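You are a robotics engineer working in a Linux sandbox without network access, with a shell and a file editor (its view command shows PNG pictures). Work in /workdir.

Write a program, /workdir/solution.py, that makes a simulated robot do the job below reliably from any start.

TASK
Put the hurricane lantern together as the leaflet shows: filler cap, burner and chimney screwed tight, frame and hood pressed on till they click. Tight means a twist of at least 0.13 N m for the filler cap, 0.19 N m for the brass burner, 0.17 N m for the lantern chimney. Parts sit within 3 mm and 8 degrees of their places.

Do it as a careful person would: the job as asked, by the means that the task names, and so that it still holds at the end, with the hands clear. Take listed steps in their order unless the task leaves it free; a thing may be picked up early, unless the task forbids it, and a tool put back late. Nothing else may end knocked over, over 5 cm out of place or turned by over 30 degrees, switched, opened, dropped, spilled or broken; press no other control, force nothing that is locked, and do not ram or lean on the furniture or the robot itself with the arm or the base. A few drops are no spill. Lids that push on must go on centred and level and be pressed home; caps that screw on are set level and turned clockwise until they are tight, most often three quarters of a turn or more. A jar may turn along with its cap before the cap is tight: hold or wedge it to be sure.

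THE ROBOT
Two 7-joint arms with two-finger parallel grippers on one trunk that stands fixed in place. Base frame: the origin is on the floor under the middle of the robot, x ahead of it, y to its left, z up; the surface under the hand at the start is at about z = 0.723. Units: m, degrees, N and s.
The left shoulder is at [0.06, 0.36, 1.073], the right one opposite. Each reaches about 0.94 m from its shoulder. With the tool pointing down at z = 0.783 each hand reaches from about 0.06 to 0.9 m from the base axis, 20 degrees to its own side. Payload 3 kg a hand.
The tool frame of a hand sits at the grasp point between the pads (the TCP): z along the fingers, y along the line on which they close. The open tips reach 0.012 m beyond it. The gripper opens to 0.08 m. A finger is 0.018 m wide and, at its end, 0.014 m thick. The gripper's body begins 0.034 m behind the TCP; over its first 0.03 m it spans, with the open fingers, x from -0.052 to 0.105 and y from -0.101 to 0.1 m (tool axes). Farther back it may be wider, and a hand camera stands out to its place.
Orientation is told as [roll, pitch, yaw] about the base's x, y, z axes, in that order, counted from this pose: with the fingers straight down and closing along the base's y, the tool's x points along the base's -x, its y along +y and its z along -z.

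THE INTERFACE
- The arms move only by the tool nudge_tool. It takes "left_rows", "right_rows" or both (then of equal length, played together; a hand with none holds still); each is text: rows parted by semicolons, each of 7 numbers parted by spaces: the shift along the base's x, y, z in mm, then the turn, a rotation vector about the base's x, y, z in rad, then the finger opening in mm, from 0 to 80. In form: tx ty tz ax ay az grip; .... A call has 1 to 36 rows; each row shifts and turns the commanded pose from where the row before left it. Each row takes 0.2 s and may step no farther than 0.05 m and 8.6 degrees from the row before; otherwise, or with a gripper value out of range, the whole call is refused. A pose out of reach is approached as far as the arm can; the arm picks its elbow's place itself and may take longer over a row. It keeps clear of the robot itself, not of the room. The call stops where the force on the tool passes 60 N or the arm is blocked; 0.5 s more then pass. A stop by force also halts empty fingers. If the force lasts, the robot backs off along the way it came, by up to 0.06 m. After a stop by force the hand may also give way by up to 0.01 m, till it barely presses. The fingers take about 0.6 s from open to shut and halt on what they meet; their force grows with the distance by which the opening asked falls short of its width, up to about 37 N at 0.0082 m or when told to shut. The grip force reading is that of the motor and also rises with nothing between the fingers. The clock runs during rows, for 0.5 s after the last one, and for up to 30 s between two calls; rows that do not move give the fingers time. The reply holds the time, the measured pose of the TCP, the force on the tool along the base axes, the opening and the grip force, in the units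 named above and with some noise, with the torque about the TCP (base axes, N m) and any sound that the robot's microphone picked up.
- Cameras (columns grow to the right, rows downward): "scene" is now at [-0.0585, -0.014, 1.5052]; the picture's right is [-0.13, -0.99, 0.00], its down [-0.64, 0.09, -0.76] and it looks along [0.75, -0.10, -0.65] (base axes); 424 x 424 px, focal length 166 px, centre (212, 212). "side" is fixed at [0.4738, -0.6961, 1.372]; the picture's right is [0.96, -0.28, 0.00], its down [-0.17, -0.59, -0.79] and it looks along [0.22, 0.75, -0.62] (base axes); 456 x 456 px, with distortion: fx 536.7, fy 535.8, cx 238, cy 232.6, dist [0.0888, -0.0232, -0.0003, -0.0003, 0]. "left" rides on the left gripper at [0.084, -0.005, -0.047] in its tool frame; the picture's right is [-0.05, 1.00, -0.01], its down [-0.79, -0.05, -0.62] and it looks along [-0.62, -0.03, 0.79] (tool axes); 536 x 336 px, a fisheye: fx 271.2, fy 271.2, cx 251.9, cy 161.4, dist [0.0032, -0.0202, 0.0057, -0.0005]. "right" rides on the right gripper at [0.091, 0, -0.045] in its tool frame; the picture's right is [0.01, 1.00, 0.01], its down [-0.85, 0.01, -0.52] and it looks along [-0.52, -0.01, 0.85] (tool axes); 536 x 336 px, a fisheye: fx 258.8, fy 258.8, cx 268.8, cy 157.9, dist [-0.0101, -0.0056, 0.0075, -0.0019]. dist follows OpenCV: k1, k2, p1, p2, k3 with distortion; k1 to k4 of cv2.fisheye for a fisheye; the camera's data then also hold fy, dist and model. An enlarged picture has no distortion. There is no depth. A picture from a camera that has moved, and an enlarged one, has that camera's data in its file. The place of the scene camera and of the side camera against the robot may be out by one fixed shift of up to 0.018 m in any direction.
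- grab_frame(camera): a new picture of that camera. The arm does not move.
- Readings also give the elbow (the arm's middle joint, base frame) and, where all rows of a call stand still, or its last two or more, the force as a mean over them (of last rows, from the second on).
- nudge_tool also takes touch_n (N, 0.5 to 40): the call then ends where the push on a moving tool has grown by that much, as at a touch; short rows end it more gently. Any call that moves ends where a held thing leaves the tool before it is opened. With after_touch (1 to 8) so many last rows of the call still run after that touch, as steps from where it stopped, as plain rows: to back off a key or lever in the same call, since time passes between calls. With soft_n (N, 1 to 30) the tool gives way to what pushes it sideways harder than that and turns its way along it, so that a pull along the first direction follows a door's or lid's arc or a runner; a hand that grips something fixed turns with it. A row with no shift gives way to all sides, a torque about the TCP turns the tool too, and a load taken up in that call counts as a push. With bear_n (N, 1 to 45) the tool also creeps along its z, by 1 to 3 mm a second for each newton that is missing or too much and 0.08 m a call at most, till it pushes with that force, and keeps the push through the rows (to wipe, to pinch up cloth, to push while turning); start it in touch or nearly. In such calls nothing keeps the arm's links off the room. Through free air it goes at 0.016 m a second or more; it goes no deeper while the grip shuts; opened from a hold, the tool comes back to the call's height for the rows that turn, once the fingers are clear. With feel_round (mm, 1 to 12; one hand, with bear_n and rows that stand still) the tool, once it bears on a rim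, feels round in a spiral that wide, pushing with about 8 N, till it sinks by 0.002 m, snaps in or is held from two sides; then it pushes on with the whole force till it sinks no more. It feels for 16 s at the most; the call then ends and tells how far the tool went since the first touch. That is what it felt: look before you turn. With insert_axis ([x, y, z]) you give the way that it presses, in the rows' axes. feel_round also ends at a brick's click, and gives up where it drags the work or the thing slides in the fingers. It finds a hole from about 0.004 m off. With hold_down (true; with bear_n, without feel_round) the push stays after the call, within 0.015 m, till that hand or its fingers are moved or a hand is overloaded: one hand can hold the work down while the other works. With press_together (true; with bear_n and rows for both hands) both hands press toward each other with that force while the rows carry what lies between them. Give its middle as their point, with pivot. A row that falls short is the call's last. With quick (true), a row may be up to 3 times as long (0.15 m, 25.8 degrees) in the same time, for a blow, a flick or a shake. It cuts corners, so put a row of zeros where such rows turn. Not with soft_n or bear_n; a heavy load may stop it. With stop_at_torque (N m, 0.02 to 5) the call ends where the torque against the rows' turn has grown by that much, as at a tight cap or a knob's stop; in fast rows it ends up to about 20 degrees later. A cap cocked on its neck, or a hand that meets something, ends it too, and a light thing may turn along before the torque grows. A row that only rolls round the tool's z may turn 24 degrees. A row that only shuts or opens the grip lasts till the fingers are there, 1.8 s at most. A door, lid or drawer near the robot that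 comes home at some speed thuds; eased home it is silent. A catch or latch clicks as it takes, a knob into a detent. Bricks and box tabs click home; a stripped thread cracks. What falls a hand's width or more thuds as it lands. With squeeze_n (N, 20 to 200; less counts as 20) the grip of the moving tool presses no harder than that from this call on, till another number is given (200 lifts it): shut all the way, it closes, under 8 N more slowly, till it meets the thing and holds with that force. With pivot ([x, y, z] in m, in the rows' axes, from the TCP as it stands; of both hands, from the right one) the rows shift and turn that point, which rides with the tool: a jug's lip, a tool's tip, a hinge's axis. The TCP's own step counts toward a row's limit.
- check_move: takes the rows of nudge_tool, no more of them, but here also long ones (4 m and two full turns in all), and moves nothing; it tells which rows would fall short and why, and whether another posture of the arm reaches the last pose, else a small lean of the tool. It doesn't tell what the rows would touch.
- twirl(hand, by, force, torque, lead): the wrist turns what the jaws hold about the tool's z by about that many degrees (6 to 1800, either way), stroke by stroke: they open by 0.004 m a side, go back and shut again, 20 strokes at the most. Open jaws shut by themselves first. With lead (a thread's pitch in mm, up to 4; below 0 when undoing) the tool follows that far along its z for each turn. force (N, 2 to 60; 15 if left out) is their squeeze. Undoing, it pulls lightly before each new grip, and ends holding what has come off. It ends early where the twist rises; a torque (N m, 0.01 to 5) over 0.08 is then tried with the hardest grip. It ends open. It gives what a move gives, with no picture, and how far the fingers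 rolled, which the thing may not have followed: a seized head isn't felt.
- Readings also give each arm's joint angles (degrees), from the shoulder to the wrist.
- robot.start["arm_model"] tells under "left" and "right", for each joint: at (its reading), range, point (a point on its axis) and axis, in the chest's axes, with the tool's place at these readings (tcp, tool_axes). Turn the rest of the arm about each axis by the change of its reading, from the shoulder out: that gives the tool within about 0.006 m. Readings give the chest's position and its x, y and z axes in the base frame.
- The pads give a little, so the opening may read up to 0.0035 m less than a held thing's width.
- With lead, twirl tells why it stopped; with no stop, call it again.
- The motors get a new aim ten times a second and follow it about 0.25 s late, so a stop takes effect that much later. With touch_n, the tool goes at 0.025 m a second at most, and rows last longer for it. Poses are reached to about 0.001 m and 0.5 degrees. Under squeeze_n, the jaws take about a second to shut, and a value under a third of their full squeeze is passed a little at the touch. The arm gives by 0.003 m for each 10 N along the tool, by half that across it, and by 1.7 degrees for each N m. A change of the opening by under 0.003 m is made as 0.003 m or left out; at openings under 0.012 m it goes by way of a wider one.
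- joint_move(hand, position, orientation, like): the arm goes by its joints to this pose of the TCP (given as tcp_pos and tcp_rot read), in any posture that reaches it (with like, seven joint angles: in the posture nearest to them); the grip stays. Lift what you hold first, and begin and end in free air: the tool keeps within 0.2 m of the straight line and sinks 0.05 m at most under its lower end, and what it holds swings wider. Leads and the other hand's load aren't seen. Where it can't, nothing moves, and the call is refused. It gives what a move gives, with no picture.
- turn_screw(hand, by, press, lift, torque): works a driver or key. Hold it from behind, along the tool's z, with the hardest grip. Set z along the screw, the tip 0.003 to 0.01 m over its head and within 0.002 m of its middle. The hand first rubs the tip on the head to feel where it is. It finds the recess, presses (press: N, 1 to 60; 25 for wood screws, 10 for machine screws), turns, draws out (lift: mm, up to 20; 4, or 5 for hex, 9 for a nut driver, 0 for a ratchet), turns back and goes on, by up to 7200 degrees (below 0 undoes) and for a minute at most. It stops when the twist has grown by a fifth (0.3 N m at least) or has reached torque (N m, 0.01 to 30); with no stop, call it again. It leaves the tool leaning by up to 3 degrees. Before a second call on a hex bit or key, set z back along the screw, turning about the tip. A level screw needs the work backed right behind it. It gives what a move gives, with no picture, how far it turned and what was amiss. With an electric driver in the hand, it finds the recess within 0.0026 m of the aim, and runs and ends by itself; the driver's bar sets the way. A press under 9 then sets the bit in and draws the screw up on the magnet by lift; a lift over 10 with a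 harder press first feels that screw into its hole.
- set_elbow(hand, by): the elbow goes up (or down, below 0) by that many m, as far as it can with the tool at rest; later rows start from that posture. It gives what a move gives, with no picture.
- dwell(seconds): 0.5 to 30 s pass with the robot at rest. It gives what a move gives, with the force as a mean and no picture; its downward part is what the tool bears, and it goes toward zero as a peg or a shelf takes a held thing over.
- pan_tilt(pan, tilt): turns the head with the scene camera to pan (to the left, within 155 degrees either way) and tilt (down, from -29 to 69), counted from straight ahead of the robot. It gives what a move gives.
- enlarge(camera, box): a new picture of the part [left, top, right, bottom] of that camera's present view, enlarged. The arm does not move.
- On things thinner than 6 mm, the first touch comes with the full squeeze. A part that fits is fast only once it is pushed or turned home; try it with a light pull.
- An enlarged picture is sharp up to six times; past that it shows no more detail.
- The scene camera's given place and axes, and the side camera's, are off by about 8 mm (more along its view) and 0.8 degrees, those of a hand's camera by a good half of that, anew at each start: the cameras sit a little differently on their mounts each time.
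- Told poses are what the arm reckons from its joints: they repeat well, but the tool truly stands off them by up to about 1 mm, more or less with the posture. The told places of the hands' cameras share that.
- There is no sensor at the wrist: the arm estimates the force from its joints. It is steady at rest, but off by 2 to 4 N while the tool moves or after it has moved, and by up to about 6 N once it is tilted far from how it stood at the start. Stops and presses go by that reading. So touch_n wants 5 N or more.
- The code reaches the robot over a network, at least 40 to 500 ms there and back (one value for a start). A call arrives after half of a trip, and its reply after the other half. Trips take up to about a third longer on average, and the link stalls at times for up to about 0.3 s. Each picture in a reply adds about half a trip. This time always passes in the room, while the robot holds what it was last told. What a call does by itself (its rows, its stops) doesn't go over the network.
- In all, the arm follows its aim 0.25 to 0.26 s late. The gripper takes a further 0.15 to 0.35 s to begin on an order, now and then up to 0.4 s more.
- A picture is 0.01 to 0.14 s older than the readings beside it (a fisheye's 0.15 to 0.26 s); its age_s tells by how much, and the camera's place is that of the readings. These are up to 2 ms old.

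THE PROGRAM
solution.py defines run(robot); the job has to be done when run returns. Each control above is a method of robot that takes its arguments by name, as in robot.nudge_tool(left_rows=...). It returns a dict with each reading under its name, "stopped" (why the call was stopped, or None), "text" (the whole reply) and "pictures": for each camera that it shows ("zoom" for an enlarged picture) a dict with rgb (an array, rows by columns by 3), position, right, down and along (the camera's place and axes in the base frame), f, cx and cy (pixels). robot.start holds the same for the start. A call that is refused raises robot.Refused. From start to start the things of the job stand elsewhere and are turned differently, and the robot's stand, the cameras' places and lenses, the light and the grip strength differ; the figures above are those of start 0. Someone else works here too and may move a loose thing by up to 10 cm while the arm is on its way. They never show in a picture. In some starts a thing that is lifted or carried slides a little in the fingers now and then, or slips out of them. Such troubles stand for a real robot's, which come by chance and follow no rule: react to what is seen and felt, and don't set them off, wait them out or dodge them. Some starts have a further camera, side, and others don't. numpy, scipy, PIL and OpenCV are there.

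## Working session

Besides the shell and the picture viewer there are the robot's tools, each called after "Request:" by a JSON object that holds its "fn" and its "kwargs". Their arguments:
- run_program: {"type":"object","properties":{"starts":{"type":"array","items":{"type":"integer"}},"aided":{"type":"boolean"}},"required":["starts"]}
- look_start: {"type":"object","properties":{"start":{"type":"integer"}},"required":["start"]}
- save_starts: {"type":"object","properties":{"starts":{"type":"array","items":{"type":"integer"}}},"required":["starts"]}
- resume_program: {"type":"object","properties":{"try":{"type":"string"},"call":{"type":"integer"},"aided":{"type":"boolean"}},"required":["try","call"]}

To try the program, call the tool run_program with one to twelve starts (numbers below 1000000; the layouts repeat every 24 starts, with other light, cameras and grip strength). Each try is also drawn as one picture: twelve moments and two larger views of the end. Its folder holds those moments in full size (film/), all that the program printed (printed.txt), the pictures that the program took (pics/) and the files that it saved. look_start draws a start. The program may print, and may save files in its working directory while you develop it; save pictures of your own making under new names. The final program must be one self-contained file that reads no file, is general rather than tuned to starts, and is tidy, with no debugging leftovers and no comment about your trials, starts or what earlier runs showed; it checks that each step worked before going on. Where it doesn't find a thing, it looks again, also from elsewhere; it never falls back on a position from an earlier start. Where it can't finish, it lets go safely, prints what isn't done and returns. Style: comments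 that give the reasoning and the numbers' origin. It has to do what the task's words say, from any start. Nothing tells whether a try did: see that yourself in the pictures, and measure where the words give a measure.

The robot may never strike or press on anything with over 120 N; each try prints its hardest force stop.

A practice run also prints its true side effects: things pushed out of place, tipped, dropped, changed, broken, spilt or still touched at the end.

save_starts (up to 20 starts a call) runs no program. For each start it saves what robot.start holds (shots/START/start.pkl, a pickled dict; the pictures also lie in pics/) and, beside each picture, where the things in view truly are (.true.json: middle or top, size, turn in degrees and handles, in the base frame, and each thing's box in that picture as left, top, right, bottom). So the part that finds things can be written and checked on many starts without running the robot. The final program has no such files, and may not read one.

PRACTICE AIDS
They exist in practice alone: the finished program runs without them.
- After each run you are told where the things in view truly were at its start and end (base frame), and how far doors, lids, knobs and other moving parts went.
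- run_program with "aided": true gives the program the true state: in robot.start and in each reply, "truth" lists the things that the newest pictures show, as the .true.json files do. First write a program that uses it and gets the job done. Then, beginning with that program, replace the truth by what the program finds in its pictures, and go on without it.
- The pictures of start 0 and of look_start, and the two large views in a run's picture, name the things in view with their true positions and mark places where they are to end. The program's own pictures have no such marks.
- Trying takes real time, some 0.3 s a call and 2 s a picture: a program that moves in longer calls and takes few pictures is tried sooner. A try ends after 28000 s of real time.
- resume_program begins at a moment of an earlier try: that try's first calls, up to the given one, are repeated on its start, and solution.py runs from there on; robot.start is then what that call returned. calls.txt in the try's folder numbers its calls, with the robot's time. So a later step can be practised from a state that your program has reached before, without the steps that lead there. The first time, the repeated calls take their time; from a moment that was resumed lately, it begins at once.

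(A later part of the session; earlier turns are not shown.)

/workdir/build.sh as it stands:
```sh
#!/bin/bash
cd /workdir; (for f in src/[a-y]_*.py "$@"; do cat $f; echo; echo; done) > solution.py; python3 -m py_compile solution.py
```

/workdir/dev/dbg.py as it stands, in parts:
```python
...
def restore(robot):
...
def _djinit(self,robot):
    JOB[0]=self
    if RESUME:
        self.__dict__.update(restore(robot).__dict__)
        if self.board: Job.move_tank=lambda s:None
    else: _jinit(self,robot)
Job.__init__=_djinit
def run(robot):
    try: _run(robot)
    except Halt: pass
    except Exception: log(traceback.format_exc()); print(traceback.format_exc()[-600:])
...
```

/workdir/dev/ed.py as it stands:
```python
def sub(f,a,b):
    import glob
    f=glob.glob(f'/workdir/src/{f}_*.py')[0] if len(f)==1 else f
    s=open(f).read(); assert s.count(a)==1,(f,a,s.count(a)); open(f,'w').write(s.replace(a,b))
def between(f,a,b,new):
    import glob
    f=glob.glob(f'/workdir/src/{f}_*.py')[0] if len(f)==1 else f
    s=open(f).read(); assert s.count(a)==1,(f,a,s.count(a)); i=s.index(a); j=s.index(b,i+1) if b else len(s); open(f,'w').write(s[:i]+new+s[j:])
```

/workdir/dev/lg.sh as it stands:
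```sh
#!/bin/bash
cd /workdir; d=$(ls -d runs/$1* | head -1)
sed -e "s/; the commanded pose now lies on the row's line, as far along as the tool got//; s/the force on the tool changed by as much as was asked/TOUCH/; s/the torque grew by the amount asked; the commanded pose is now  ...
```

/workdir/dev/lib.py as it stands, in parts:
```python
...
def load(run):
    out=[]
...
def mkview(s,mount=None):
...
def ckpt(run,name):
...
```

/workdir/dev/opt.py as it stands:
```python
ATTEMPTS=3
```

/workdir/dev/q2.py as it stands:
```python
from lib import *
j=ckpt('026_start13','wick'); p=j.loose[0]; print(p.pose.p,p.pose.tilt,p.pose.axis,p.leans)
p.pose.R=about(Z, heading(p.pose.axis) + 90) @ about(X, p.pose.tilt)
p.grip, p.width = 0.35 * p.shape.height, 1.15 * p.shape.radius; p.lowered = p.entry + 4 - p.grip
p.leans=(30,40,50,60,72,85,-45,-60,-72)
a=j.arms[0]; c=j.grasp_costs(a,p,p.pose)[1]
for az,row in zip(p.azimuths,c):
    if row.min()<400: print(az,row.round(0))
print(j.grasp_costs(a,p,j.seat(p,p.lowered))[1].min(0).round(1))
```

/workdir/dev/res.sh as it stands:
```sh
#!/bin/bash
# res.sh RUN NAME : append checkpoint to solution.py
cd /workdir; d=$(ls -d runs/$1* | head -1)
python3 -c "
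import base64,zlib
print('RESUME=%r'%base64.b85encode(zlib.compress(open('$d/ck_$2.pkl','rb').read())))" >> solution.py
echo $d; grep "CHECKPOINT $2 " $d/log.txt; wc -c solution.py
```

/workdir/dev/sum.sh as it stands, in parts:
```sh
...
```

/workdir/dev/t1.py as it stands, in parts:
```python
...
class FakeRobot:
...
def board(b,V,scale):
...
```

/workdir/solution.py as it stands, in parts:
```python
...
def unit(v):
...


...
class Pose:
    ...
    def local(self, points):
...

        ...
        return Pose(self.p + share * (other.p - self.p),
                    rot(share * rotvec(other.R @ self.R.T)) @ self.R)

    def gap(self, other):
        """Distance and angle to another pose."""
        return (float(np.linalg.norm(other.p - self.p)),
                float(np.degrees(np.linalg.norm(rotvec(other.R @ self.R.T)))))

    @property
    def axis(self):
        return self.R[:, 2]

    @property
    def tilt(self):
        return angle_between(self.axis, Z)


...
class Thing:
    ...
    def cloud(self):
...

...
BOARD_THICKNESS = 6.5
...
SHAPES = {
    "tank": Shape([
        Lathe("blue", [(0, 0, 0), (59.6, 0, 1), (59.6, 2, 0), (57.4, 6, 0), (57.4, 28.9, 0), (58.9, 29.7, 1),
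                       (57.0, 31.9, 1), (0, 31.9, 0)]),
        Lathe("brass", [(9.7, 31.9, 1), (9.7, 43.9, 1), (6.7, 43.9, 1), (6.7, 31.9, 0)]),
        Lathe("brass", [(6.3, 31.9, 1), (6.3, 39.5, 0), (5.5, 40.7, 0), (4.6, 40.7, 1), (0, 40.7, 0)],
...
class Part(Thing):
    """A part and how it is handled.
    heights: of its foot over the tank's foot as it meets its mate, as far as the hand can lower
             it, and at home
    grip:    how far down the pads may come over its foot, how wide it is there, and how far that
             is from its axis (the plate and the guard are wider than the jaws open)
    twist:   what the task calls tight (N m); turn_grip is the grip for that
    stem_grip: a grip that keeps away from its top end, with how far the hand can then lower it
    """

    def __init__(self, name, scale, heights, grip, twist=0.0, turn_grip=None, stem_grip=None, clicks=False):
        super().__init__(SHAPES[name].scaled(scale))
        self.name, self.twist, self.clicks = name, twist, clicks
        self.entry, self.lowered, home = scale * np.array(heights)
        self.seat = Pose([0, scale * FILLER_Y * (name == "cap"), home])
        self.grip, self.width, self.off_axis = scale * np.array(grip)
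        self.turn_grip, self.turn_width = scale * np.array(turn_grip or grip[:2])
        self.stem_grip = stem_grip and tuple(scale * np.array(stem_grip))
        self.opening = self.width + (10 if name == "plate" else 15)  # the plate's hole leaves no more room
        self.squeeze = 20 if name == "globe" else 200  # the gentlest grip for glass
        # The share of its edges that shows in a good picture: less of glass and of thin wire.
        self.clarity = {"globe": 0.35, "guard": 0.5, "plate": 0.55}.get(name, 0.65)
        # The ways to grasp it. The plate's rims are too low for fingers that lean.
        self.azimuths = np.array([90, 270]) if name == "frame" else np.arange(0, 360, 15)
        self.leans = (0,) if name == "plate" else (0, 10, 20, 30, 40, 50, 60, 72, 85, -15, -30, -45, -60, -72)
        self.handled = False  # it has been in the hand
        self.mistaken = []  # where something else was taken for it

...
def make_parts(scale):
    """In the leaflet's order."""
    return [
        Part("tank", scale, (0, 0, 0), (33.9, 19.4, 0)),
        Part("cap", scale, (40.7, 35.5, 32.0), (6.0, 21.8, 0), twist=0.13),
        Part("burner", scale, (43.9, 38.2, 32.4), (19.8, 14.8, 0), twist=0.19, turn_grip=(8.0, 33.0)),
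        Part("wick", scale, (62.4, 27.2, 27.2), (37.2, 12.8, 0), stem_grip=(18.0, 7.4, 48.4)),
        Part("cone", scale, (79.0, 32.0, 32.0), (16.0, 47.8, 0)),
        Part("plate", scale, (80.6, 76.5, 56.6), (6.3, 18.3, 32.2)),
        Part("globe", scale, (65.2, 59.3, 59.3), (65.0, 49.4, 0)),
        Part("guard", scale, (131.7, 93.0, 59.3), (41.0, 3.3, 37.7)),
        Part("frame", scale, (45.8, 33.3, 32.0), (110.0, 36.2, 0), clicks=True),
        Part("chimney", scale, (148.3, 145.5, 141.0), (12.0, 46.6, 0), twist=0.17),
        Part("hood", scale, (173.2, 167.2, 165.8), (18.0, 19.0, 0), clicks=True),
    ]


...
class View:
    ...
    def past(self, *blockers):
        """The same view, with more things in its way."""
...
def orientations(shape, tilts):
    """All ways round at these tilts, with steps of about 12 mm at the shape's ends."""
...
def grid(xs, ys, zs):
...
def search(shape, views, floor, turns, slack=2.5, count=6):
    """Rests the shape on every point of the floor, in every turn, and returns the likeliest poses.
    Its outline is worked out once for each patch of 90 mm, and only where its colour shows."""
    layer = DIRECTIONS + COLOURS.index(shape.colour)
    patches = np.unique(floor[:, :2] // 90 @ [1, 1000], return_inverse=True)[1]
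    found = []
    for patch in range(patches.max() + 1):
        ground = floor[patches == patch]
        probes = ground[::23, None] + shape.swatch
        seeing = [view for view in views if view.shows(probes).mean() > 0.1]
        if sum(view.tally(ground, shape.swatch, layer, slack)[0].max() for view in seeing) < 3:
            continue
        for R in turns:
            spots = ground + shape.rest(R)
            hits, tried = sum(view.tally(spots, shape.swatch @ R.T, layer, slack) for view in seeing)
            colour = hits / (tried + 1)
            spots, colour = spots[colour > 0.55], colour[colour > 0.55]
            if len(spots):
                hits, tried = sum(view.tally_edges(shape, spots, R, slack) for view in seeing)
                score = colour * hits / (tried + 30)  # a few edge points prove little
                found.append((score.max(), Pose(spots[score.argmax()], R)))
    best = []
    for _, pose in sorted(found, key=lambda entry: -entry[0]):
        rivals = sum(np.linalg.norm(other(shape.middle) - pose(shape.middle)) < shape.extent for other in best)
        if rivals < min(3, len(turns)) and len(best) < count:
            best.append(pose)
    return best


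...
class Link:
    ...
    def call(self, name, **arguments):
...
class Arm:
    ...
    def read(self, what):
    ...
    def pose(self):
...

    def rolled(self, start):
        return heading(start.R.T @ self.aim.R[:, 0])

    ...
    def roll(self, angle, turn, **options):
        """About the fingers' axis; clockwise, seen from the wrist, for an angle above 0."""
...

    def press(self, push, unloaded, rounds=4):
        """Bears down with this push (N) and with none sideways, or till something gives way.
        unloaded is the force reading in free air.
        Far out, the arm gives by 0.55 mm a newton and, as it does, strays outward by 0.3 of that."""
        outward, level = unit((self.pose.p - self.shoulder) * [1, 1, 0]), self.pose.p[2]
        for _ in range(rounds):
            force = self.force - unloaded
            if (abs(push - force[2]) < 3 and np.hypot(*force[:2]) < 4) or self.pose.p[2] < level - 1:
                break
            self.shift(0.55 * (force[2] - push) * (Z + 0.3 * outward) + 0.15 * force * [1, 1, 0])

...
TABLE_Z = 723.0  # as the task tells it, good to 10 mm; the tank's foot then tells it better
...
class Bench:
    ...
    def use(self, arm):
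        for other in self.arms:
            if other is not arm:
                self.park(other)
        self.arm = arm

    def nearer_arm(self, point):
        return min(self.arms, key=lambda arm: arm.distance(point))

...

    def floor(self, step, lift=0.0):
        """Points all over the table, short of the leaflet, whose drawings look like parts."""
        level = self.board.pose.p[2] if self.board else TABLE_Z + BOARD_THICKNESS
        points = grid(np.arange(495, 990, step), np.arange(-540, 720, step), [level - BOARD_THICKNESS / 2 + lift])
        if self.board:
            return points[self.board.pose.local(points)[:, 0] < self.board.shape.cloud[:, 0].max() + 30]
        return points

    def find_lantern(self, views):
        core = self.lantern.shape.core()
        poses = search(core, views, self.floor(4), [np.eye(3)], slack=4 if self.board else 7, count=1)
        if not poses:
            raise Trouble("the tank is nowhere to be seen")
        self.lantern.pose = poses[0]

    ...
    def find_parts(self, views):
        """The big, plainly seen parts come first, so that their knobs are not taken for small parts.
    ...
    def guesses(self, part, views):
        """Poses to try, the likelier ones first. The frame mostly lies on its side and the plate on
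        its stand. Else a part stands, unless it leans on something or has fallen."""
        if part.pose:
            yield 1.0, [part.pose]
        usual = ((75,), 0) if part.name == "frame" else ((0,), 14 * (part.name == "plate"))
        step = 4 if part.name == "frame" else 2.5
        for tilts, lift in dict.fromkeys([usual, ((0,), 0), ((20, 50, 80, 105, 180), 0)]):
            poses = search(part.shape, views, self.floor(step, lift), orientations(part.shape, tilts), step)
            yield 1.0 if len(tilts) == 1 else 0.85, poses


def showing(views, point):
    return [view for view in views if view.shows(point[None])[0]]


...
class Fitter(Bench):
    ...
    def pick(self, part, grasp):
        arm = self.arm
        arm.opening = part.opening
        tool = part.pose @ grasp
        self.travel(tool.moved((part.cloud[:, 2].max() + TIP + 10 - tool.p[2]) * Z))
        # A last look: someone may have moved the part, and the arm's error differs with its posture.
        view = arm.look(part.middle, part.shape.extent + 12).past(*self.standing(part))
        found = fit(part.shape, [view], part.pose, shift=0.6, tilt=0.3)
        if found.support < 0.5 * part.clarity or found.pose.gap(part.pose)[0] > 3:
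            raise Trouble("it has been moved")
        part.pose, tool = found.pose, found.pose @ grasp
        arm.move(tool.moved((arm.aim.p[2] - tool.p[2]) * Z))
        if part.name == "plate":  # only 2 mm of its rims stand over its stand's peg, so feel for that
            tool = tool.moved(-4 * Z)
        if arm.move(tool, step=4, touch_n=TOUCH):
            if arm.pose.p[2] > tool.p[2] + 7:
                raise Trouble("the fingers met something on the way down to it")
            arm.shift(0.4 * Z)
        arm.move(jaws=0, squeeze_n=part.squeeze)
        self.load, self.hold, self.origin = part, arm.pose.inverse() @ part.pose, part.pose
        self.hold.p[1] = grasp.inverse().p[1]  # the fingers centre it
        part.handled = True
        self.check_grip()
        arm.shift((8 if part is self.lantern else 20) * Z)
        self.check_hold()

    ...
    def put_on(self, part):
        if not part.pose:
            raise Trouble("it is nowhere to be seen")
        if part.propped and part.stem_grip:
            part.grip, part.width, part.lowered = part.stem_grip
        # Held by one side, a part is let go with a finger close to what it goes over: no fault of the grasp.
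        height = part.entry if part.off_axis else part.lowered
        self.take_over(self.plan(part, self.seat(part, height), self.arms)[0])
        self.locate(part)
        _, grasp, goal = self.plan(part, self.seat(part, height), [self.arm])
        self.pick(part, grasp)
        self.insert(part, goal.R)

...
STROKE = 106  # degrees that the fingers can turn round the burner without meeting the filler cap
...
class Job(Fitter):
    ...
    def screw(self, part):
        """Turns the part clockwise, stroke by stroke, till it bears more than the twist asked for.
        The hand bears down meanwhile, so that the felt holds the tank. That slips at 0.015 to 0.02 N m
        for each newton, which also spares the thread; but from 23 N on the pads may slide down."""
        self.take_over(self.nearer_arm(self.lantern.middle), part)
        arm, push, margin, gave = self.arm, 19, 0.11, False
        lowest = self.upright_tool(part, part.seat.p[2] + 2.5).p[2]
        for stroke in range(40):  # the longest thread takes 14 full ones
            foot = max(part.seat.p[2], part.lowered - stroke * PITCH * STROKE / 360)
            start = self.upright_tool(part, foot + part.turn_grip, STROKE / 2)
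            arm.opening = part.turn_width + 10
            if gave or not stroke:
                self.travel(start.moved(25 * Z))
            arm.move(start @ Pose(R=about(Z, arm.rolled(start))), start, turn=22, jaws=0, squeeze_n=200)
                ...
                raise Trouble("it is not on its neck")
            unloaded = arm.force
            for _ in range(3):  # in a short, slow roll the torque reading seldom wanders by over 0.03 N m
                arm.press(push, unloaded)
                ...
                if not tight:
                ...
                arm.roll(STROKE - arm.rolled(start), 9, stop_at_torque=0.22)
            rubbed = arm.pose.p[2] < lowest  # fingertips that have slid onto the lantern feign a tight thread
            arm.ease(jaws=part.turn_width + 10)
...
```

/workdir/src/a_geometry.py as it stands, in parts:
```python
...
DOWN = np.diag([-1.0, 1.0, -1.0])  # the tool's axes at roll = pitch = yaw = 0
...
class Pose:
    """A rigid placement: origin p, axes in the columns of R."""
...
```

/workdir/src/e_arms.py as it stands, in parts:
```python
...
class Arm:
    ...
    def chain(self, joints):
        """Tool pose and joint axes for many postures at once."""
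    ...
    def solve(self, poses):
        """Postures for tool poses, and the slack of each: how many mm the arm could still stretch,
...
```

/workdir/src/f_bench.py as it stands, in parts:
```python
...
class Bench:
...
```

View /workdir/view/a.png

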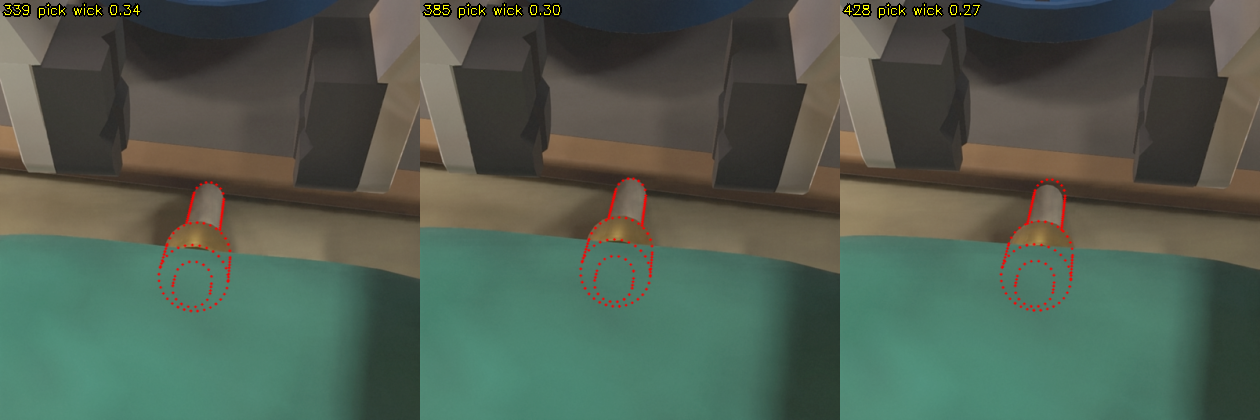

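```bash
cd /workdir/dev && cat > hold.py <<'EOF'
import re,sys,subprocess,numpy as np
for d in sys.argv[1:]:
    run=d.rstrip('/').split('/')[-1]; L=subprocess.run(['./lg.sh',run],capture_output=True,text=True).stdout; k=0
    for l in L.split('\n'):
        if l.startswith('>> pick'): k=0
        m=re.match(r' fit check_hold (\w+) \[.*?\] d \[(.*?)\] tilt (\S+).*sup (\S+) err\[(.*?)\] t(\d+)',l)
        if m:
            k+=1; dd=np.linalg.norm(np.array(m[2].split(),float)); e=np.array(m[5].split(),float)
            if k%2==1: first=l; e0=np.linalg.norm(e[:2]); continue
            if (dd>2 and m[1] not in('plate','frame')) or (k>2 and min(e0,np.linalg.norm(e[:2]))>1.9) or dd>3.5: print(run,k//2,first[16:],'||',l[l.index(' d '):])
EOF
python3 hold.py ../runs/02[567]_* | cut -c1-210 | head -40
cat > jn.py <<'EOF'
from t1 import *
for d in sorted(glob.glob('../runs/027_*')):
    b=Bench(FakeRobot(int(d.split('start')[-1]))); R=[]
    with open(d+'/joints.pkl','rb') as f:
        while True:
            try: R.append(pickle.load(f))
            except EOFError: break
    o=[]
    for a in b.arms:
        Q=[r for r in R if r[2]==a.name and r[1] in('travel','pick','lower')]
        P=[Pose(1000*np.array(r[3]),Rotation.from_euler('xyz',r[4],degrees=True).as_matrix()@DOWN) for r in Q]
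        J,s=a.solve(P); T=np.radians([r[5] for r in Q]); A,B=a.chain(J),a.chain(T)
        e=np.linalg.norm(A[3][:,4]-80*A[2][:,5]-B[3][:,4]+80*B[2][:,5],axis=1); el=np.linalg.norm(A[3][:,3]-B[3][:,3],axis=1)
        o.append('%s wrist %s elbow %s'%(a.name,np.percentile(e,[50,90,100]).round(),np.percentile(el,[50,100]).round()))
    print(d[-11:],*o)
EOF
python3 jn.py
```

```text
025_start3 2 globe [708.2 59.7 811.3] d [-0.7 0.2 -0.1] tilt 0.9 sup 0.37 err[-0.2 -0.3 -0.2] t0 ||  d [-3. 2. 0.9] tilt 8.5 sup 0.32 err[2. 0.1 -2.9] t0
025_start3 1 guard [917.7 -181.3 750.9] d [-0.5 2.7 -1.4] tilt 8.0 sup 0.44 err[0.7 -0.6 0.7] t8 ||  d [-0.5 2.8 -1.4] tilt 8.0 sup 0.44 err[0.6 -0.4 0.6] t8
025_start4 3 globe [681.2 190.8 795.6] d [-0.6 -0.3 -0.1] tilt 0.6 sup 0.36 err[-0.5 -2. -0.7] t1 ||  d [-0.5 -0.3 -0.1] tilt 0.5 sup 0.35 err[-0.4 -2. -0.7] t1
025_start4 2 frame [680.2 191.2 783.3] d [-0.1 0. -0.] tilt 0.1 yaw 108.0 sup 0.73 err[-0.8 -1.9 -0.8] t0 ||  d [-0.2 -0. -0.] tilt 0.1 yaw 108.1 sup 0.73 err[-0.9 -1.9 -0.8] t0
025_start6 1 cap [603.9 -141.9 738.9] d [0. 0.2 -0.2] tilt 0.0 sup 0.75 err[-0.1 0.1 -0.1] t0 ||  d [4.9 -0.9 5.] tilt 7.2 sup 0.28 err[5.7 -0.7 3.8] t0
025_start6 1 globe [793.2 -71.3 746.3] d [-0.4 0. 0.1] tilt 0.1 sup 0.60 err[0.1 -0.3 0.2] t0 ||  d [-2.5 1.1 0.3] tilt 6.3 sup 0.48 err[1.7 -0.7 -2.6] t0
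025_start6 1 guard [843.8 -220.5 743.5] d [0.2 4.3 -1.7] tilt 4.3 sup 0.61 err[0.1 -0.2 2.6] t4 ||  d [0.5 4.4 -2.1] tilt 4.4 sup 0.62 err[0.4 -0.2 2.1] t4
025_start6 1 chimney [904.4 253.1 746.4] d [0.3 -0.2 0.3] tilt 0.4 sup 0.79 err[0.3 0.2 0.2] t0 ||  d [2.5 0.7 0.8] tilt 4.6 sup 0.43 err[1.4 0.5 -0.9] t0
025_start6 2 chimney [750.8 84.2 885.] d [0. -0.1 -0.] tilt 0.1 sup 0.83 err[-0.3 0.1 -0.1] t0 ||  d [6.9 -4.5 -1.6] tilt 7.2 sup 0.38 err[5.1 -3. -4.5] t0
026_start0 1 wick [910.2 139.3 749.] d [-0.1 -0.3 0.2] tilt 0.4 sup 0.83 err[0.2 0.5 0.] t1 ||  d [-0.4 8.3 1.] tilt 7.0 sup 0.45 err[-0.8 5.9 0.5] t1
026_start0 1 globe [829.3 -171.1 748.2] d [-0.4 -0. -0.] tilt 0.1 sup 0.38 err[0.3 0.8 -0.9] t0 ||  d [4.5 1. 0.2] tilt 9.7 sup 0.27 err[-0.7 0.6 -5.3] t0
026_start0 1 chimney [668.2 -114.2 748.3] d [0.3 0.3 0.4] tilt 0.2 sup 0.68 err[0.2 0.7 -0.8] t0 ||  d [1.6 -1.6 -1.] tilt 7.7 sup 0.35 err[0.7 0.8 -5.1] t0
026_start1 2 globe [681.9 30.2 807.] d [0.5 -0.2 -0.4] tilt 1.1 sup 0.46 err[0.2 0.1 0.5] t1 ||  d [-2.1 -1.1 0.9] tilt 6.1 sup 0.38 err[1.7 0.8 -0.7] t1
026_start1 1 guard [822.2 -236.2 748.7] d [-1.2 4.4 -1.7] tilt 5.6 sup 0.50 err[0.6 -0.4 3.] t6 ||  d [-1.3 4.8 -1.7] tilt 5.9 sup 0.52 err[0.5 -0.2 2.8] t6
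026_start11 1 guard [840. -64.3 739.3] d [1.2 2.7 -0.8] tilt 3.7 sup 0.51 err[-1. -0.8 0.9] t4 ||  d [1.5 2.8 -1.2] tilt 4.1 sup 0.52 err[-0.5 -0.9 0.3] t4
026_start12 1 globe [848.3 108.3 748.1] d [-0.2 0.1 0.4] tilt 0.1 sup 0.46 err[0.4 0.4 -1.] t0 ||  d [-3.7 3.9 2.8] tilt 13.6 sup 0.31 err[4. -0.9 -5.6] t0
026_start12 2 globe [678.1 112.6 807.7] d [-0.1 0. -0.1] tilt 0.2 sup 0.40 err[0.1 -0.2 -0.4] t0 ||  d [0.4 -0.4 -5.] tilt 7.1 sup 0.32 err[4.8 -3. -8.8] t0
026_start12 1 guard [864.2 -41.3 748.2] d [2. 0.6 1.2] tilt 1.2 sup 0.50 err[0. -0.7 0.3] t1 ||  d [2.4 0.8 1.1] tilt 1.2 sup 0.52 err[0.4 -0.6 0.3] t1
026_start12 2 guard [674.5 110.5 875.6] d [-4.1 -1.9 -0.8] tilt 4.7 sup 0.46 err[0.4 -0.8 1.2] t5 ||  d [-4.8 -2.2 -0.6] tilt 4.7 sup 0.52 err[-0.2 -1.2 1.4] t5
026_start12 2 frame [682. 107.1 787.3] d [-0.2 -0.5 -0.1] tilt 0.5 yaw -10.7 sup 0.41 err[0.3 2.6 0.9] t3 ||  d [-1.1 -7.5 0.8] tilt 3.5 yaw -10.9 sup 0.50 err[-0.1 -0.4 1.9] t3
026_start2 1 globe [837.7 -176.2 749.4] d [-0.1 0.3 0.3] tilt 0.1 sup 0.51 err[-0.3 0.7 -0.7] t0 ||  d [4.1 -0.1 0.4] tilt 7.6 sup 0.35 err[-1.1 0.9 -4.5] t0
026_start2 1 guard [845.9 -229.6 748.4] d [-0.9 1.6 -0.4] tilt 1.3 sup 0.47 err[0.2 -0.1 0.5] t1 ||  d [-1.1 1.7 -0.3] tilt 1.3 sup 0.48 err[0.1 0. 0.6] t1
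026_start22 1 hood [528.5 224.7 749.7] d [0. -0.2 0.2] tilt 0.3 sup 0.68 err[-0.6 0.8 -0.4] t0 ||  d [0.4 -0.3 3.1] tilt 14.9 sup 0.55 err[-3.8 0.9 -4.3] t0
026_start7 2 globe [709.6 105.8 813.5] d [-0. -0.5 0.3] tilt 0.2 sup 0.45 err[-0.4 -1.1 0.4] t0 ||  d [-6.1 -0.2 1.3] tilt 12.9 sup 0.41 err[1.8 -0.9 -5.] t0
026_start7 1 guard [881.7 -150. 752.8] d [0.6 1. 0.9] tilt 1.1 sup 0.38 err[-2.1 -2.6 0.] t0 ||  d [3.4 3.4 -0.2] tilt 0.5 sup 0.50 err[0.7 -0.5 -0.7] t0
026_start9 1 chimney [632.4 -85.9 742.8] d [-0.2 -0. 0.2] tilt 0.2 sup 0.66 err[-0.5 0.1 -0.3] t0 ||  d [0.7 -2.1 -1.5] tilt 7.1 sup 0.32 err[0.4 -0.1 -4.6] t0
027_start12 1 globe [848.3 108. 748.] d [-0. 0.4 -0.2] tilt 0.4 sup 0.51 err[-0.7 -0.2 -0.3] t0 ||  d [-2.4 -1.1 4.8] tilt 9.0 sup 0.41 err[2.6 0.2 0.3] t0
027_start12 2 globe [727.9 169. 807.9] d [-0. -0.3 0.1] tilt 0.2 sup 0.42 err[-0. 0. -0.2] t0 ||  d [-3.4 -3. -5.] tilt 15.1 sup 0.43 err[6.3 -2.3 -13.] t0
027_start12 3 globe [727.1 168.7 799.9] d [-1. -0.4 -0.1] tilt 0.8 sup 0.46 err[-0.4 -0.1 -0.6] t1 ||  d [-5.4 -2.6 -2.7] tilt 14.2 sup 0.35 err[3.9 -2.4 -10.] t1
027_start12 4 globe [728.4 169.4 800.2] d [-0.3 0.5 0.1] tilt 0.3 sup 0.44 err[-0.4 -0.6 0.1] t0 ||  d [-4.4 -2.2 -3.6] tilt 13.7 sup 0.42 err[4.2 -2.9 -10.6] t0
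027_start14 2 cone [745.9 102.2 813.3] d [-0.1 0.1 0.1] tilt 0.1 sup 0.22 err[-0. 0.2 6.3] t0 ||  d [-0.2 0.1 -6.7] tilt 0.1 sup 0.71 err[-0.2 0.3 -0.5] t0
027_start14 1 globe [830.1 -47.3 740.1] d [-0.2 0. 0.2] tilt 0.2 sup 0.47 err[0. -0.1 -0.1] t0 ||  d [-4.1 3.1 4.] tilt 10.7 sup 0.36 err[2.4 -0.2 -1.6] t0
027_start14 2 globe [746.4 101.6 800.6] d [-0.5 0.4 -0.] tilt 0.1 sup 0.36 err[-0.7 -0.4 -0.4] t0 ||  d [-7.9 -0.3 -6.5] tilt 14.2 sup 0.25 err[0.7 2. -14.2] t0
027_start14 1 guard [800.4 -190.2 737.9] d [0.8 4.5 -2.6] tilt 4.0 sup 0.43 err[-0.3 0.1 2.] t4 ||  d [1. 4.4 -2.7] tilt 4.0 sup 0.44 err[-0.1 0.1 1.8] t4
027_start15 1 cone [689. 16.2 739.2] d [0.3 -0.3 -0.3] tilt 1.2 sup 0.19 err[-0.3 -0.4 4.7] t0 ||  d [-0.2 0.1 -5.2] tilt 0.3 sup 0.57 err[-0.4 -0.4 0.1] t0
027_start15 1 guard [830.5 -112.2 738.4] d [1.1 1.4 0.] tilt 0.7 sup 0.55 err[-0.5 -0.5 -0.] t0 ||  d [1.4 1.6 -0.1] tilt 0.7 sup 0.56 err[-0.3 -0.4 -0.2] t0
027_start15 2 guard [701.5 158.2 862.6] d [0.8 2.9 -0.9] tilt 3.9 sup 0.43 err[0.2 -0.4 2.] t4 ||  d [1.8 3.5 -1.4] tilt 4.4 sup 0.46 err[1. 0. 1.1] t4
027_start15 1 chimney [890.8 273.2 739.] d [-0.2 0.1 0.2] tilt 0.3 sup 0.77 err[-0.2 0.3 -0.1] t0 ||  d [2.6 -2.3 1.] tilt 7.2 sup 0.44 err[0.9 -1. -2.1] t0
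027_start15 2 hood [696. 159.8 903.4] d [0.2 1.6 -0.5] tilt 3.2 sup 0.43 err[-1.5 0.2 3.9] t6 ||  d [1.2 2. -2.6] tilt 6.2 sup 0.69 err[-0.2 -0.3 0.3] t6
027_start16 2 cone [727. 94.8 811.9] d [-0.2 0.2 0.5] tilt 0.3 sup 0.69 err[0.1 0.6 0.7] t0 ||  d [-1.1 0.8 -3.2] tilt 11.9 sup 0.32 err[2.9 -2.3 -8.] t0
027_start12 left wrist [26. 39. 75.] elbow [ 58. 207.] right wrist [29. 46. 61.] elbow [ 64. 190.]
027_start13 left wrist [ 5. 14. 28.] elbow [12. 60.] right wrist [24. 45. 64.] elbow [ 54. 203.]
027_start14 left wrist [ 7. 13. 20.] elbow [15. 46.] right wrist [16. 23. 89.] elbow [ 33. 173.]
027_start15 left wrist [10. 23. 87.] elbow [19. 79.] right wrist [23. 35. 75.] elbow [ 47. 194.]
027_start16 left wrist [ 5. 13. 19.] elbow [12. 44.] right wrist [20. 30. 64.] elbow [41. 97.]
027_start17 left wrist [ 6. 16. 26.] elbow [13. 57.] right wrist [28. 65. 90.] elbow [ 59. 330.]
027_start19 left wrist [10. 24. 29.] elbow [25. 61.] right wrist [32. 52. 53.] elbow [ 73. 109.]
027_start23 left wrist [ 6. 15. 21.] elbow [14. 48.] right wrist [39. 48. 71.] elbow [ 83. 193.]
/027_start3 left wrist [10. 24. 32.] elbow [23. 59.] right wrist [16. 26. 31.] elbow [34. 88.]
/027_start7 left wrist [10. 19. 25.] elbow [20. 54.] right wrist [30. 32. 77.] elbow [ 54. 148.]
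```

```bash
cd /workdir/dev && python3 hold.py ../runs/027_start{16,17,19,23,3,7} | awk '{split($0,a,"sup "); if (a[3]+0 > 1.15*a[2]) print}' | cut -c1-200; cat > jn2.py <<'EOF'
from t1 import *
for d in ['../runs/027_start12','../runs/027_start17','../runs/027_start23']:
    b=Bench(FakeRobot(int(d.split('start')[-1]))); R=[]
    with open(d+'/joints.pkl','rb') as f:
        while True:
            try: R.append(pickle.load(f))
            except EOFError: break
    for a in b.arms:
        Q=[r for r in R if r[2]==a.name and r[1] in('travel',)]
        P=[Pose(1000*np.array(r[3]),Rotation.from_euler('xyz',r[4],degrees=True).as_matrix()@DOWN) for r in Q]
        J,s=a.solve(P); k=max(1,len(Q)//22)
        print(d[-7:],a.name,'real',np.array([r[5][2] for r in Q])[::k].round().astype(int)); print('             mine',np.degrees(J[::k,2]).round().astype(int))
EOF
python3 jn2.py
```

```text
027_start23 1 guard [845.3 -100.7 737.3] d [0.5 -0.1 0.5] tilt 1.0 sup 0.39 err[-2.3 -1.4 0.6] t1 ||  d [3.7 1.6 0.9] tilt 0.9 sup 0.49 err[0.2 0.1 1.1] t1
start12 left real [29 19 23 16 26 32 26 33 24 34 32 20 16 17 30 24 18 34 41 33 44 37]
             mine [ 0  0  0  0  0  0  0  0  0  0  1  0  0  0  0  0  0 -3  0  0  0  0]
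start12 right real [-13  -3   4 -16   8 -21  39  21  33  36  18  32  44  22  41  38  33  32  42  34  51  48  42  53  40  51 123]
             mine [  0   1   2   0   0 -21  22   0   1   2   0  -2   2  -5   5  10   0  -2   2   0   1   2  -2   2  -2   2   0]
start17 left real [  0   9  -8  -7  -1   3  11  10   5   5  -4   8   1   4   7  10   8  -5  14  14  -1   4 -10  15  12  10]
             mine [0 0 0 0 0 0 0 0 0 0 0 0 0 0 1 0 0 0 5 0 0 0 0 0 0 0]
start17 right real [-15  -4   2 -17   6 -22  39  20  32  35  17  28  40  19  37  29  31  27  37  27  35  36  39  39 113]
             mine [  0   1   2   0   0 -22  22   0   1   1   0  -2   2  -5   6   5   2  -2   2   0   0  -1 -70 -70   0]
start23 left real [  0   6 -11 -16  -3   1   9  -1 -10  -5  10   4  -2   6   5   8   0   6   6  11   4   5  -4   8   3   2  -9]
             mine [ 0  0  0  0  0  0  0  0  0  0  0  0 -2  0  0  0  0  0 -2  0  0  0  0  0  0  0  0]
start23 right real [ 8 20 24  6 26  2 43 39 45 55 36 47 37 51 44 55 46 53 46 29 19]
             mine [  0   1   2   0   0 -14  14   0  -2   2  -2   2  -2   3  -2   2   0   0  -6 -53   0]
```

```bash
cd /workdir/dev && python3 - <<'EOF'
from ed import *
between('h','''            unloaded = arm.force
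            for _ in range(3):''','''            rubbed = ''','''            unloaded, untwisted, borne = arm.force, arm.twist, 0
            while borne < 3:  # in a short, slow roll the torque reading seldom wanders by over 0.1 N m
                arm.press(push, unloaded)
                if not arm.roll(8, 1.6, stop_at_torque=part.twist + margin):
                    break
                borne += 1
            tight, grown = borne == 3, max(arm.twist - untwisted, 0)
            if not (borne or gave or grown > 0.1):  # in a whole stroke it wanders more, so this stop proves nothing
                arm.roll(STROKE - arm.rolled(start), 9, stop_at_torque=0.21 - grown / 2)
''')
sub('h','for stroke in range(40):  # the longest thread takes 14 full ones','for stroke in range(50):  # the longest thread takes 13 full ones')
sub('e','''    def rolled(self, start):''','''    @property
    def twist(self):
        return self.read("wrist_torque")[2]

    def rolled(self, start):''')
sub('c','stem_grip=None, clicks','low_grip=0.0, clicks')
sub('c','''        self.stem_grip = stem_grip and tuple(scale * np.array(stem_grip))
''','''        self.low_grip = scale * low_grip
''')
sub('c','''    stem_grip: a grip that keeps away from its top end, with how far the hand can then lower it
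''','')
sub('c','''are wider than the jaws open)
''','''are wider than the jaws open);
             low_grip is for when its top end cannot be got at
''')
sub('c','stem_grip=(18.0, 7.4, 48.4)','low_grip=22.0')
between('g','''        if part.propped and part.stem_grip''','        # Held by one side','''        if part.propped and part.low_grip:  # the fingers then stop over its mate, and it falls the rest of the way
            part.grip, part.lowered = part.low_grip, part.entry + 4 - part.low_grip
''')
sub('g','''        if found.support < 0.5 * part.clarity or''','''        if found.support < (0.3 if part.propped else 0.5) * part.clarity or''')
sub('e','''    def press(self, push''','''    def raise_elbow(self):
        """The elbow wanders sideways from move to move, but the plans reckon with it up."""
        planned = self.chain(self.solve([self.pose])[0])[3][0, 3]
        if np.linalg.norm(planned - 1000 * self.read("elbow")) > 40:
            self.link.call("set_elbow", hand=self.name, by=0.2)

    def press(self, push''')
sub('f','''        self.arm = arm

''','''        self.arm = arm
        arm.raise_elbow()

''')
between('f','    def floor(self','    def find_lantern','''    def floor(self, step, lift=0.0, behind=False):
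        """Points all over the table, either short of the leaflet or behind the board."""
        if not self.board:
            return grid(np.arange(495, 990, step), np.arange(-540, 720, step), [TABLE_Z + BOARD_THICKNESS])
        points = grid(np.arange(480, 1010, step), np.arange(-540, 720, step),
                      [self.board.pose.p[2] - BOARD_THICKNESS / 2 + lift])
        return points[(self.board.pose.local(points)[:, 0] > self.board.shape.cloud[:, 0].max() + 30) == behind]

''')
between('f','''        """Poses to try, the likelier''','''

def showing''','''        """Poses to try, the likelier ones first. The frame mostly lies on its side and the plate on
        its stand. Else a part stands, unless it leans on something or has fallen. Behind the board,
        it may well be one of the leaflet's drawings."""
        if part.pose:
            yield 1.0, [part.pose]
        usual = ((75,), 0) if part.name == "frame" else ((0,), 14 * (part.name == "plate"))
        step = 4 if part.name == "frame" else 2.5
        for likelihood, tilts, lift, behind in dict.fromkeys([
                (1.0, *usual, False), (1.0, (0,), 0, False), (0.8, usual[0], 0, True), (0.85, (20, 50, 80, 105, 180), 0, False)]):
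            yield likelihood, search(part.shape, views, self.floor(step, lift, behind), orientations(part.shape, tilts), step)
''')
sub('d','for patch in range(patches.max() + 1):','for patch in np.unique(patches):')
EOF
cat > q3.py <<'EOF'
from lib import *
j=ckpt('027_start3','guard'); S=[s for s in load('027_start3') if s['tag'].startswith('scan') and s['part']=='guard'][:16]
M={a.name:a.mount for a in j.arms}; V=[mkview(s,M[s['cam']]).past(j.lantern) for s in S]; t=time.time(); j.find_parts(V); print(time.time()-t)
for p in j.loose: print(p.name,p.pose and p.middle)
EOF
python3 q3.py; cd ..; ./build.sh dev/dbg.py dev/opt.py; echo "STOP_AFTER='cone'" >> solution.py; dev/res.sh 027_start13 wick
```

```text
5.283055305480957
guard [1019.49 -180.47  750.88]
frame [ 733.94 -184.52  754.11]
chimney [744.04 191.26 751.93]
hood [645.11 272.13 748.35]
runs/027_start13
CHECKPOINT wick call 333
102363 solution.py
```

Request:
{"fn": "resume_program", "kwargs": {"try": "027_start13", "call": 333, "aided": true}}

```text
start 13: the program ran to its end; ended at 671 s after 2 calls; force stops 0; side effects: none; picture: runs/028_start13/film.png
truly, at the start (base frame, m): lantern tank middle [0.836, 0.153, 0.749], turned 177.0 degrees; wick holder middle [0.766, 0.45, 0.737], turned 163.0 degrees; burner cone middle [0.595, 0.369, 0.75], turned 157.0 degrees; globe plate middle [0.784, 0.36, 0.742], turned -96.0 degrees; glass globe middle [0.888, -0.061, 0.763], turned -84.0 degrees; wire guard middle [0.84, -0.207, 0.75], turned -45.0 degrees; filler cap middle [0.62, 0.214, 0.733], turned -63.0 degrees; brass burner middle [0.682, 0.246, 0.741], turned -48.0 degrees; lantern frame middle [0.722, -0.159, 0.747], turned 90.0 degrees; lantern chimney middle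 [0.662, -0.018, 0.742], turned 5.0 degrees; lantern hood middle [0.664, 0.108, 0.74], turned -140.0 degrees; yellow baby t-shirt middle [0.844, -0.39, 0.755], its own corners (two of the hem, then the upper outer ends) [[0.813, -0.413, 0.729], [0.791, -0.351, 0.724], [0.797, -0.335, 0.723], [0.915, -0.433, 0.724]], the middle of its top edge [0.829, -0.355, 0.756], 21% lying open; teal pile middle [0.737, 0.548, 0.768], turned -84.0 degrees; pink washing basket middle [0.838, -0.385, 0.749], turned -84.0 degrees; folded baby t-shirt middle [0.744, 0.547, 0.748], turned -83.0 degrees; folded baby t-shirt middle [0.739, 0.548, 0.728], turned -85.0 degrees
truly, at the end (base frame, m): lantern tank middle [0.757, 0.173, 0.749], turned -78.0 degrees; wick holder middle [0.766, 0.45, 0.737], turned 163.0 degrees; burner cone middle [0.596, 0.369, 0.75], turned 157.0 degrees; globe plate middle [0.784, 0.36, 0.742], turned -96.0 degrees; glass globe middle [0.888, -0.061, 0.763], turned -84.0 degrees; wire guard middle [0.84, -0.207, 0.75], turned -45.0 degrees; filler cap middle [0.715, 0.165, 0.766], turned -36.0 degrees; brass burner middle [0.757, 0.173, 0.775], turned -33.0 degrees; lantern frame middle [0.722, -0.159, 0.747], turned 90.0 degrees; lantern chimney middle [0.662, -0.018, 0.742], turned 5.0 degrees; lantern hood middle [0.645, 0.107, 0.74], turned -128.0 degrees; grey felt board middle [0.764, 0.079, 0.742], turned -84.0 degrees; lantern leaflet middle [1.05, 0.166, 0.851], turned -80.0 degrees; teal pile middle [0.737, 0.548, 0.768], turned -84.0 degrees; folded baby t-shirt middle [0.744, 0.547, 0.748], turned -83.0 degrees; folded baby t-shirt middle [0.74, 0.549, 0.728], turned -84.0 degrees
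                              ~~~~~~~~^^^^^^^^^^^^^^^^
  File "solution.py", line 1597, in persist
    return step()
  File "solution.py", line 1605, in <lambda>
    self.persist(part.name, lambda: self.add(part))
                                    ~~~~~~~~^^^^^^
  File "solution.py", line 1562, in add
    self.put_on(part)
    ~~~~~~~~~~~^^^^^^
  File "solution.py", line 1421, in put_on
    if part.propped and part.low_grip:  # the fingers then stop over its mate, and it falls the rest of the way
                        ^^^^^^^^^^^^^
AttributeError: 'Part' object has no attribute 'low_grip'

calls 335 1429s
```

```bash
cd /workdir && python3 - <<'EOF'
s=open('dev/dbg.py').read()
s=s.replace("""        self.__dict__.update(restore(robot).__dict__)
        if self.board: Job.move_tank=lambda s:None
""","""        self.__dict__.update(restore(robot).__dict__)
        fresh={p.name:p for p in make_parts(self.lantern.shape.radius/SHAPES['tank'].radius if len(self.loose)>2 else self.loose[0].shape.radius/SHAPES[self.loose[0].name].radius if self.loose else 1)}
        for p in [self.lantern,*self.loose]:
            for k,v in fresh[p.name].__dict__.items():
                if k not in p.__dict__ or (p is not self.lantern and k not in('pose','handled','mistaken')): setattr(p,k,v)
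        if self.board and len(self.loose)<8: Job.move_tank=lambda s:None
""")
open('dev/dbg.py','w').write(s)
EOF
./build.sh dev/dbg.py dev/opt.py; echo "STOP_AFTER='cone'" >> solution.py; dev/res.sh 027_start13 wick
```

```text
runs/027_start13
CHECKPOINT wick call 333
102811 solution.py
```

Request:
{"fn": "resume_program", "kwargs": {"try": "027_start13", "call": 333, "aided": true}}

```text
start 13: the program ran to its end; ended at 771 s after 59 calls; force stops 0; side effects: none; picture: runs/029_start13/film.png
truly, at the start (base frame, m): lantern tank middle [0.836, 0.153, 0.749], turned 177.0 degrees; wick holder middle [0.766, 0.45, 0.737], turned 163.0 degrees; burner cone middle [0.595, 0.369, 0.75], turned 157.0 degrees; globe plate middle [0.784, 0.36, 0.742], turned -96.0 degrees; glass globe middle [0.888, -0.061, 0.763], turned -84.0 degrees; wire guard middle [0.84, -0.207, 0.75], turned -45.0 degrees; filler cap middle [0.62, 0.214, 0.733], turned -63.0 degrees; brass burner middle [0.682, 0.246, 0.741], turned -48.0 degrees; lantern frame middle [0.722, -0.159, 0.747], turned 90.0 degrees; lantern chimney middle [0.662, -0.018, 0.742], turned 5.0 degrees; lantern hood middle [0.664, 0.108, 0.74], turned -140.0 degrees; yellow baby t-shirt middle [0.844, -0.39, 0.755], its own corners (two of the hem, then the upper outer ends) [[0.813, -0.413, 0.729], [0.791, -0.351, 0.724], [0.797, -0.335, 0.723], [0.915, -0.433, 0.724]], the middle of its top edge [0.829, -0.355, 0.756], 21% lying open; teal pile middle [0.737, 0.548, 0.768], turned -84.0 degrees; pink washing basket middle [0.838, -0.385, 0.749], turned -84.0 degrees; folded baby t-shirt middle [0.744, 0.547, 0.748], turned -83.0 degrees; folded baby t-shirt middle [0.739, 0.548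, 0.728], turned -85.0 degrees
truly, at the end (base frame, m): lantern tank middle [0.757, 0.173, 0.749], turned -78.0 degrees; wick holder middle [0.766, 0.45, 0.737], turned 163.0 degrees; burner cone middle [0.596, 0.369, 0.75], turned 157.0 degrees; globe plate middle [0.784, 0.36, 0.742], turned -96.0 degrees; glass globe middle [0.888, -0.061, 0.763], turned -84.0 degrees; wire guard middle [0.84, -0.207, 0.75], turned -45.0 degrees; filler cap middle [0.715, 0.165, 0.766], turned -36.0 degrees; brass burner middle [0.757, 0.173, 0.775], turned -33.0 degrees; lantern frame middle [0.722, -0.159, 0.747], turned 90.0 degrees; lantern chimney middle [0.662, -0.018, 0.742], turned 5.0 degrees; lantern hood middle [0.645, 0.107, 0.74], turned -128.0 degrees; teal pile middle [0.737, 0.548, 0.768], turned -84.0 degrees; folded baby t-shirt middle [0.744, 0.547, 0.748], turned -83.0 degrees; folded baby t-shirt middle [0.74, 0.549, 0.728], turned -84.0 degrees
wick: no hand can get at it
wick: no hand can get at it
wick: no hand can get at it
Not put on: wick, cone, plate, globe, guard, frame, chimney, hood
calls 392 103s
```

```bash
cd /workdir/dev && python3 - <<'EOF'
from ed import *
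between('f','''            offsets = (cells - clear.middle)''','''        disc = ''','''            beyond = (cells - clear.pose(2 * clear.shape.middle))[..., :2] @ unit(clear.pose.axis[:2])
            prop = uncharted * clear.propped * (beyond > -1)
            uncharted = uncharted * (np.linalg.norm((cells - clear.middle)[..., :2], axis=-1) > clear.shape.radius + 20)
''')
EOF
sed -i 's/^p.grip, p.width = .*/p.grip=22*1.035; p.lowered=p.entry+4-p.grip/' q2.py; python3 q2.py; cd ..; ./build.sh dev/dbg.py dev/opt.py; echo "STOP_AFTER='cone'" >> solution.py; dev/res.sh 027_start13 wick
```

```text
[767.22 428.06 722.95] 55.302169673546366 [-0.09  0.82  0.57] (0, 10, 20, 30, 40, 50, 60, 72, 85, -15, -30, -45)
90 [ inf  inf  inf  inf  inf  inf 673.  34.  21.]
270 [807. 788. 271.  34.  22.  inf  inf  inf  inf]
[  0.6   0.8   1.    1.2 375.  757.9   1.3   1.7   2. ]
runs/027_start13
CHECKPOINT wick call 333
102833 solution.py
```

Request:
{"fn": "resume_program", "kwargs": {"try": "027_start13", "call": 333, "aided": true}}

```text
start 13: the program ran to its end; ended at 762 s after 47 calls; force stops 0; side effects: none; picture: runs/030_start13/film.png
truly, at the start (base frame, m): lantern tank middle [0.836, 0.153, 0.749], turned 177.0 degrees; wick holder middle [0.766, 0.45, 0.737], turned 163.0 degrees; burner cone middle [0.595, 0.369, 0.75], turned 157.0 degrees; globe plate middle [0.784, 0.36, 0.742], turned -96.0 degrees; glass globe middle [0.888, -0.061, 0.763], turned -84.0 degrees; wire guard middle [0.84, -0.207, 0.75], turned -45.0 degrees; filler cap middle [0.62, 0.214, 0.733], turned -63.0 degrees; brass burner middle [0.682, 0.246, 0.741], turned -48.0 degrees; lantern frame middle [0.722, -0.159, 0.747], turned 90.0 degrees; lantern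 chimney middle [0.662, -0.018, 0.742], turned 5.0 degrees; lantern hood middle [0.664, 0.108, 0.74], turned -140.0 degrees; yellow baby t-shirt middle [0.844, -0.39, 0.755], its own corners (two of the hem, then the upper outer ends) [[0.813, -0.413, 0.729], [0.791, -0.351, 0.724], [0.797, -0.335, 0.723], [0.915, -0.433, 0.724]], the middle of its top edge [0.829, -0.355, 0.756], 21% lying open; teal pile middle [0.737, 0.548, 0.768], turned -84.0 degrees; pink washing basket middle [0.838, -0.385, 0.749], turned -84.0 degrees; folded baby t-shirt middle [0.744, 0.547, 0.748], turned -83.0 degrees; folded baby t-shirt middle [0.739, 0.548, 0.728], turned -85.0 degrees
truly, at the end (base frame, m): lantern tank middle [0.757, 0.174, 0.749], turned -78.0 degrees; wick holder middle [0.757, 0.173, 0.78], turned 126.0 degrees; burner cone middle [0.758, 0.173, 0.784], turned 124.0 degrees; globe plate middle [0.784, 0.36, 0.742], turned -96.0 degrees; glass globe middle [0.888, -0.061, 0.763], turned -84.0 degrees; wire guard middle [0.84, -0.207, 0.75], turned -45.0 degrees; filler cap middle [0.716, 0.165, 0.766], turned -36.0 degrees; brass burner middle [0.757, 0.174, 0.775], turned -33.0 degrees; lantern frame middle [0.722, -0.159, 0.747], turned 90.0 degrees; lantern chimney middle [0.662, -0.018, 0.742], turned 5.0 degrees; lantern hood middle [0.645, 0.107, 0.74], turned -128.0 degrees; grey felt board middle [0.764, 0.079, 0.742], turned -84.0 degrees; lantern leaflet middle [1.05, 0.166, 0.851], turned -80.0 degrees; teal pile middle [0.737, 0.55, 0.768], turned -83.0 degrees; folded baby t-shirt middle [0.744, 0.548, 0.748], turned -83.0 degrees; folded baby t-shirt middle [0.74, 0.549, 0.728], turned -84.0 degrees
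calls 380 89s
```

```bash
cd /workdir && dev/sum.sh 030_start13; dev/lg.sh 030_start13 | grep -A1 -B1 raise_elbow | cut -c1-220
./build.sh dev/dbg.py dev/opt.py
```

```text
tank8 #334:
wick #335: l-72v home off [-1.2 -0.8 -0.1] tilt 1.4
cone #358: l0v home off [1. -0.2 0.] tilt 0.1 END 89s {dwell: 3, nudge_tool: 65, enlarge: 13}
```

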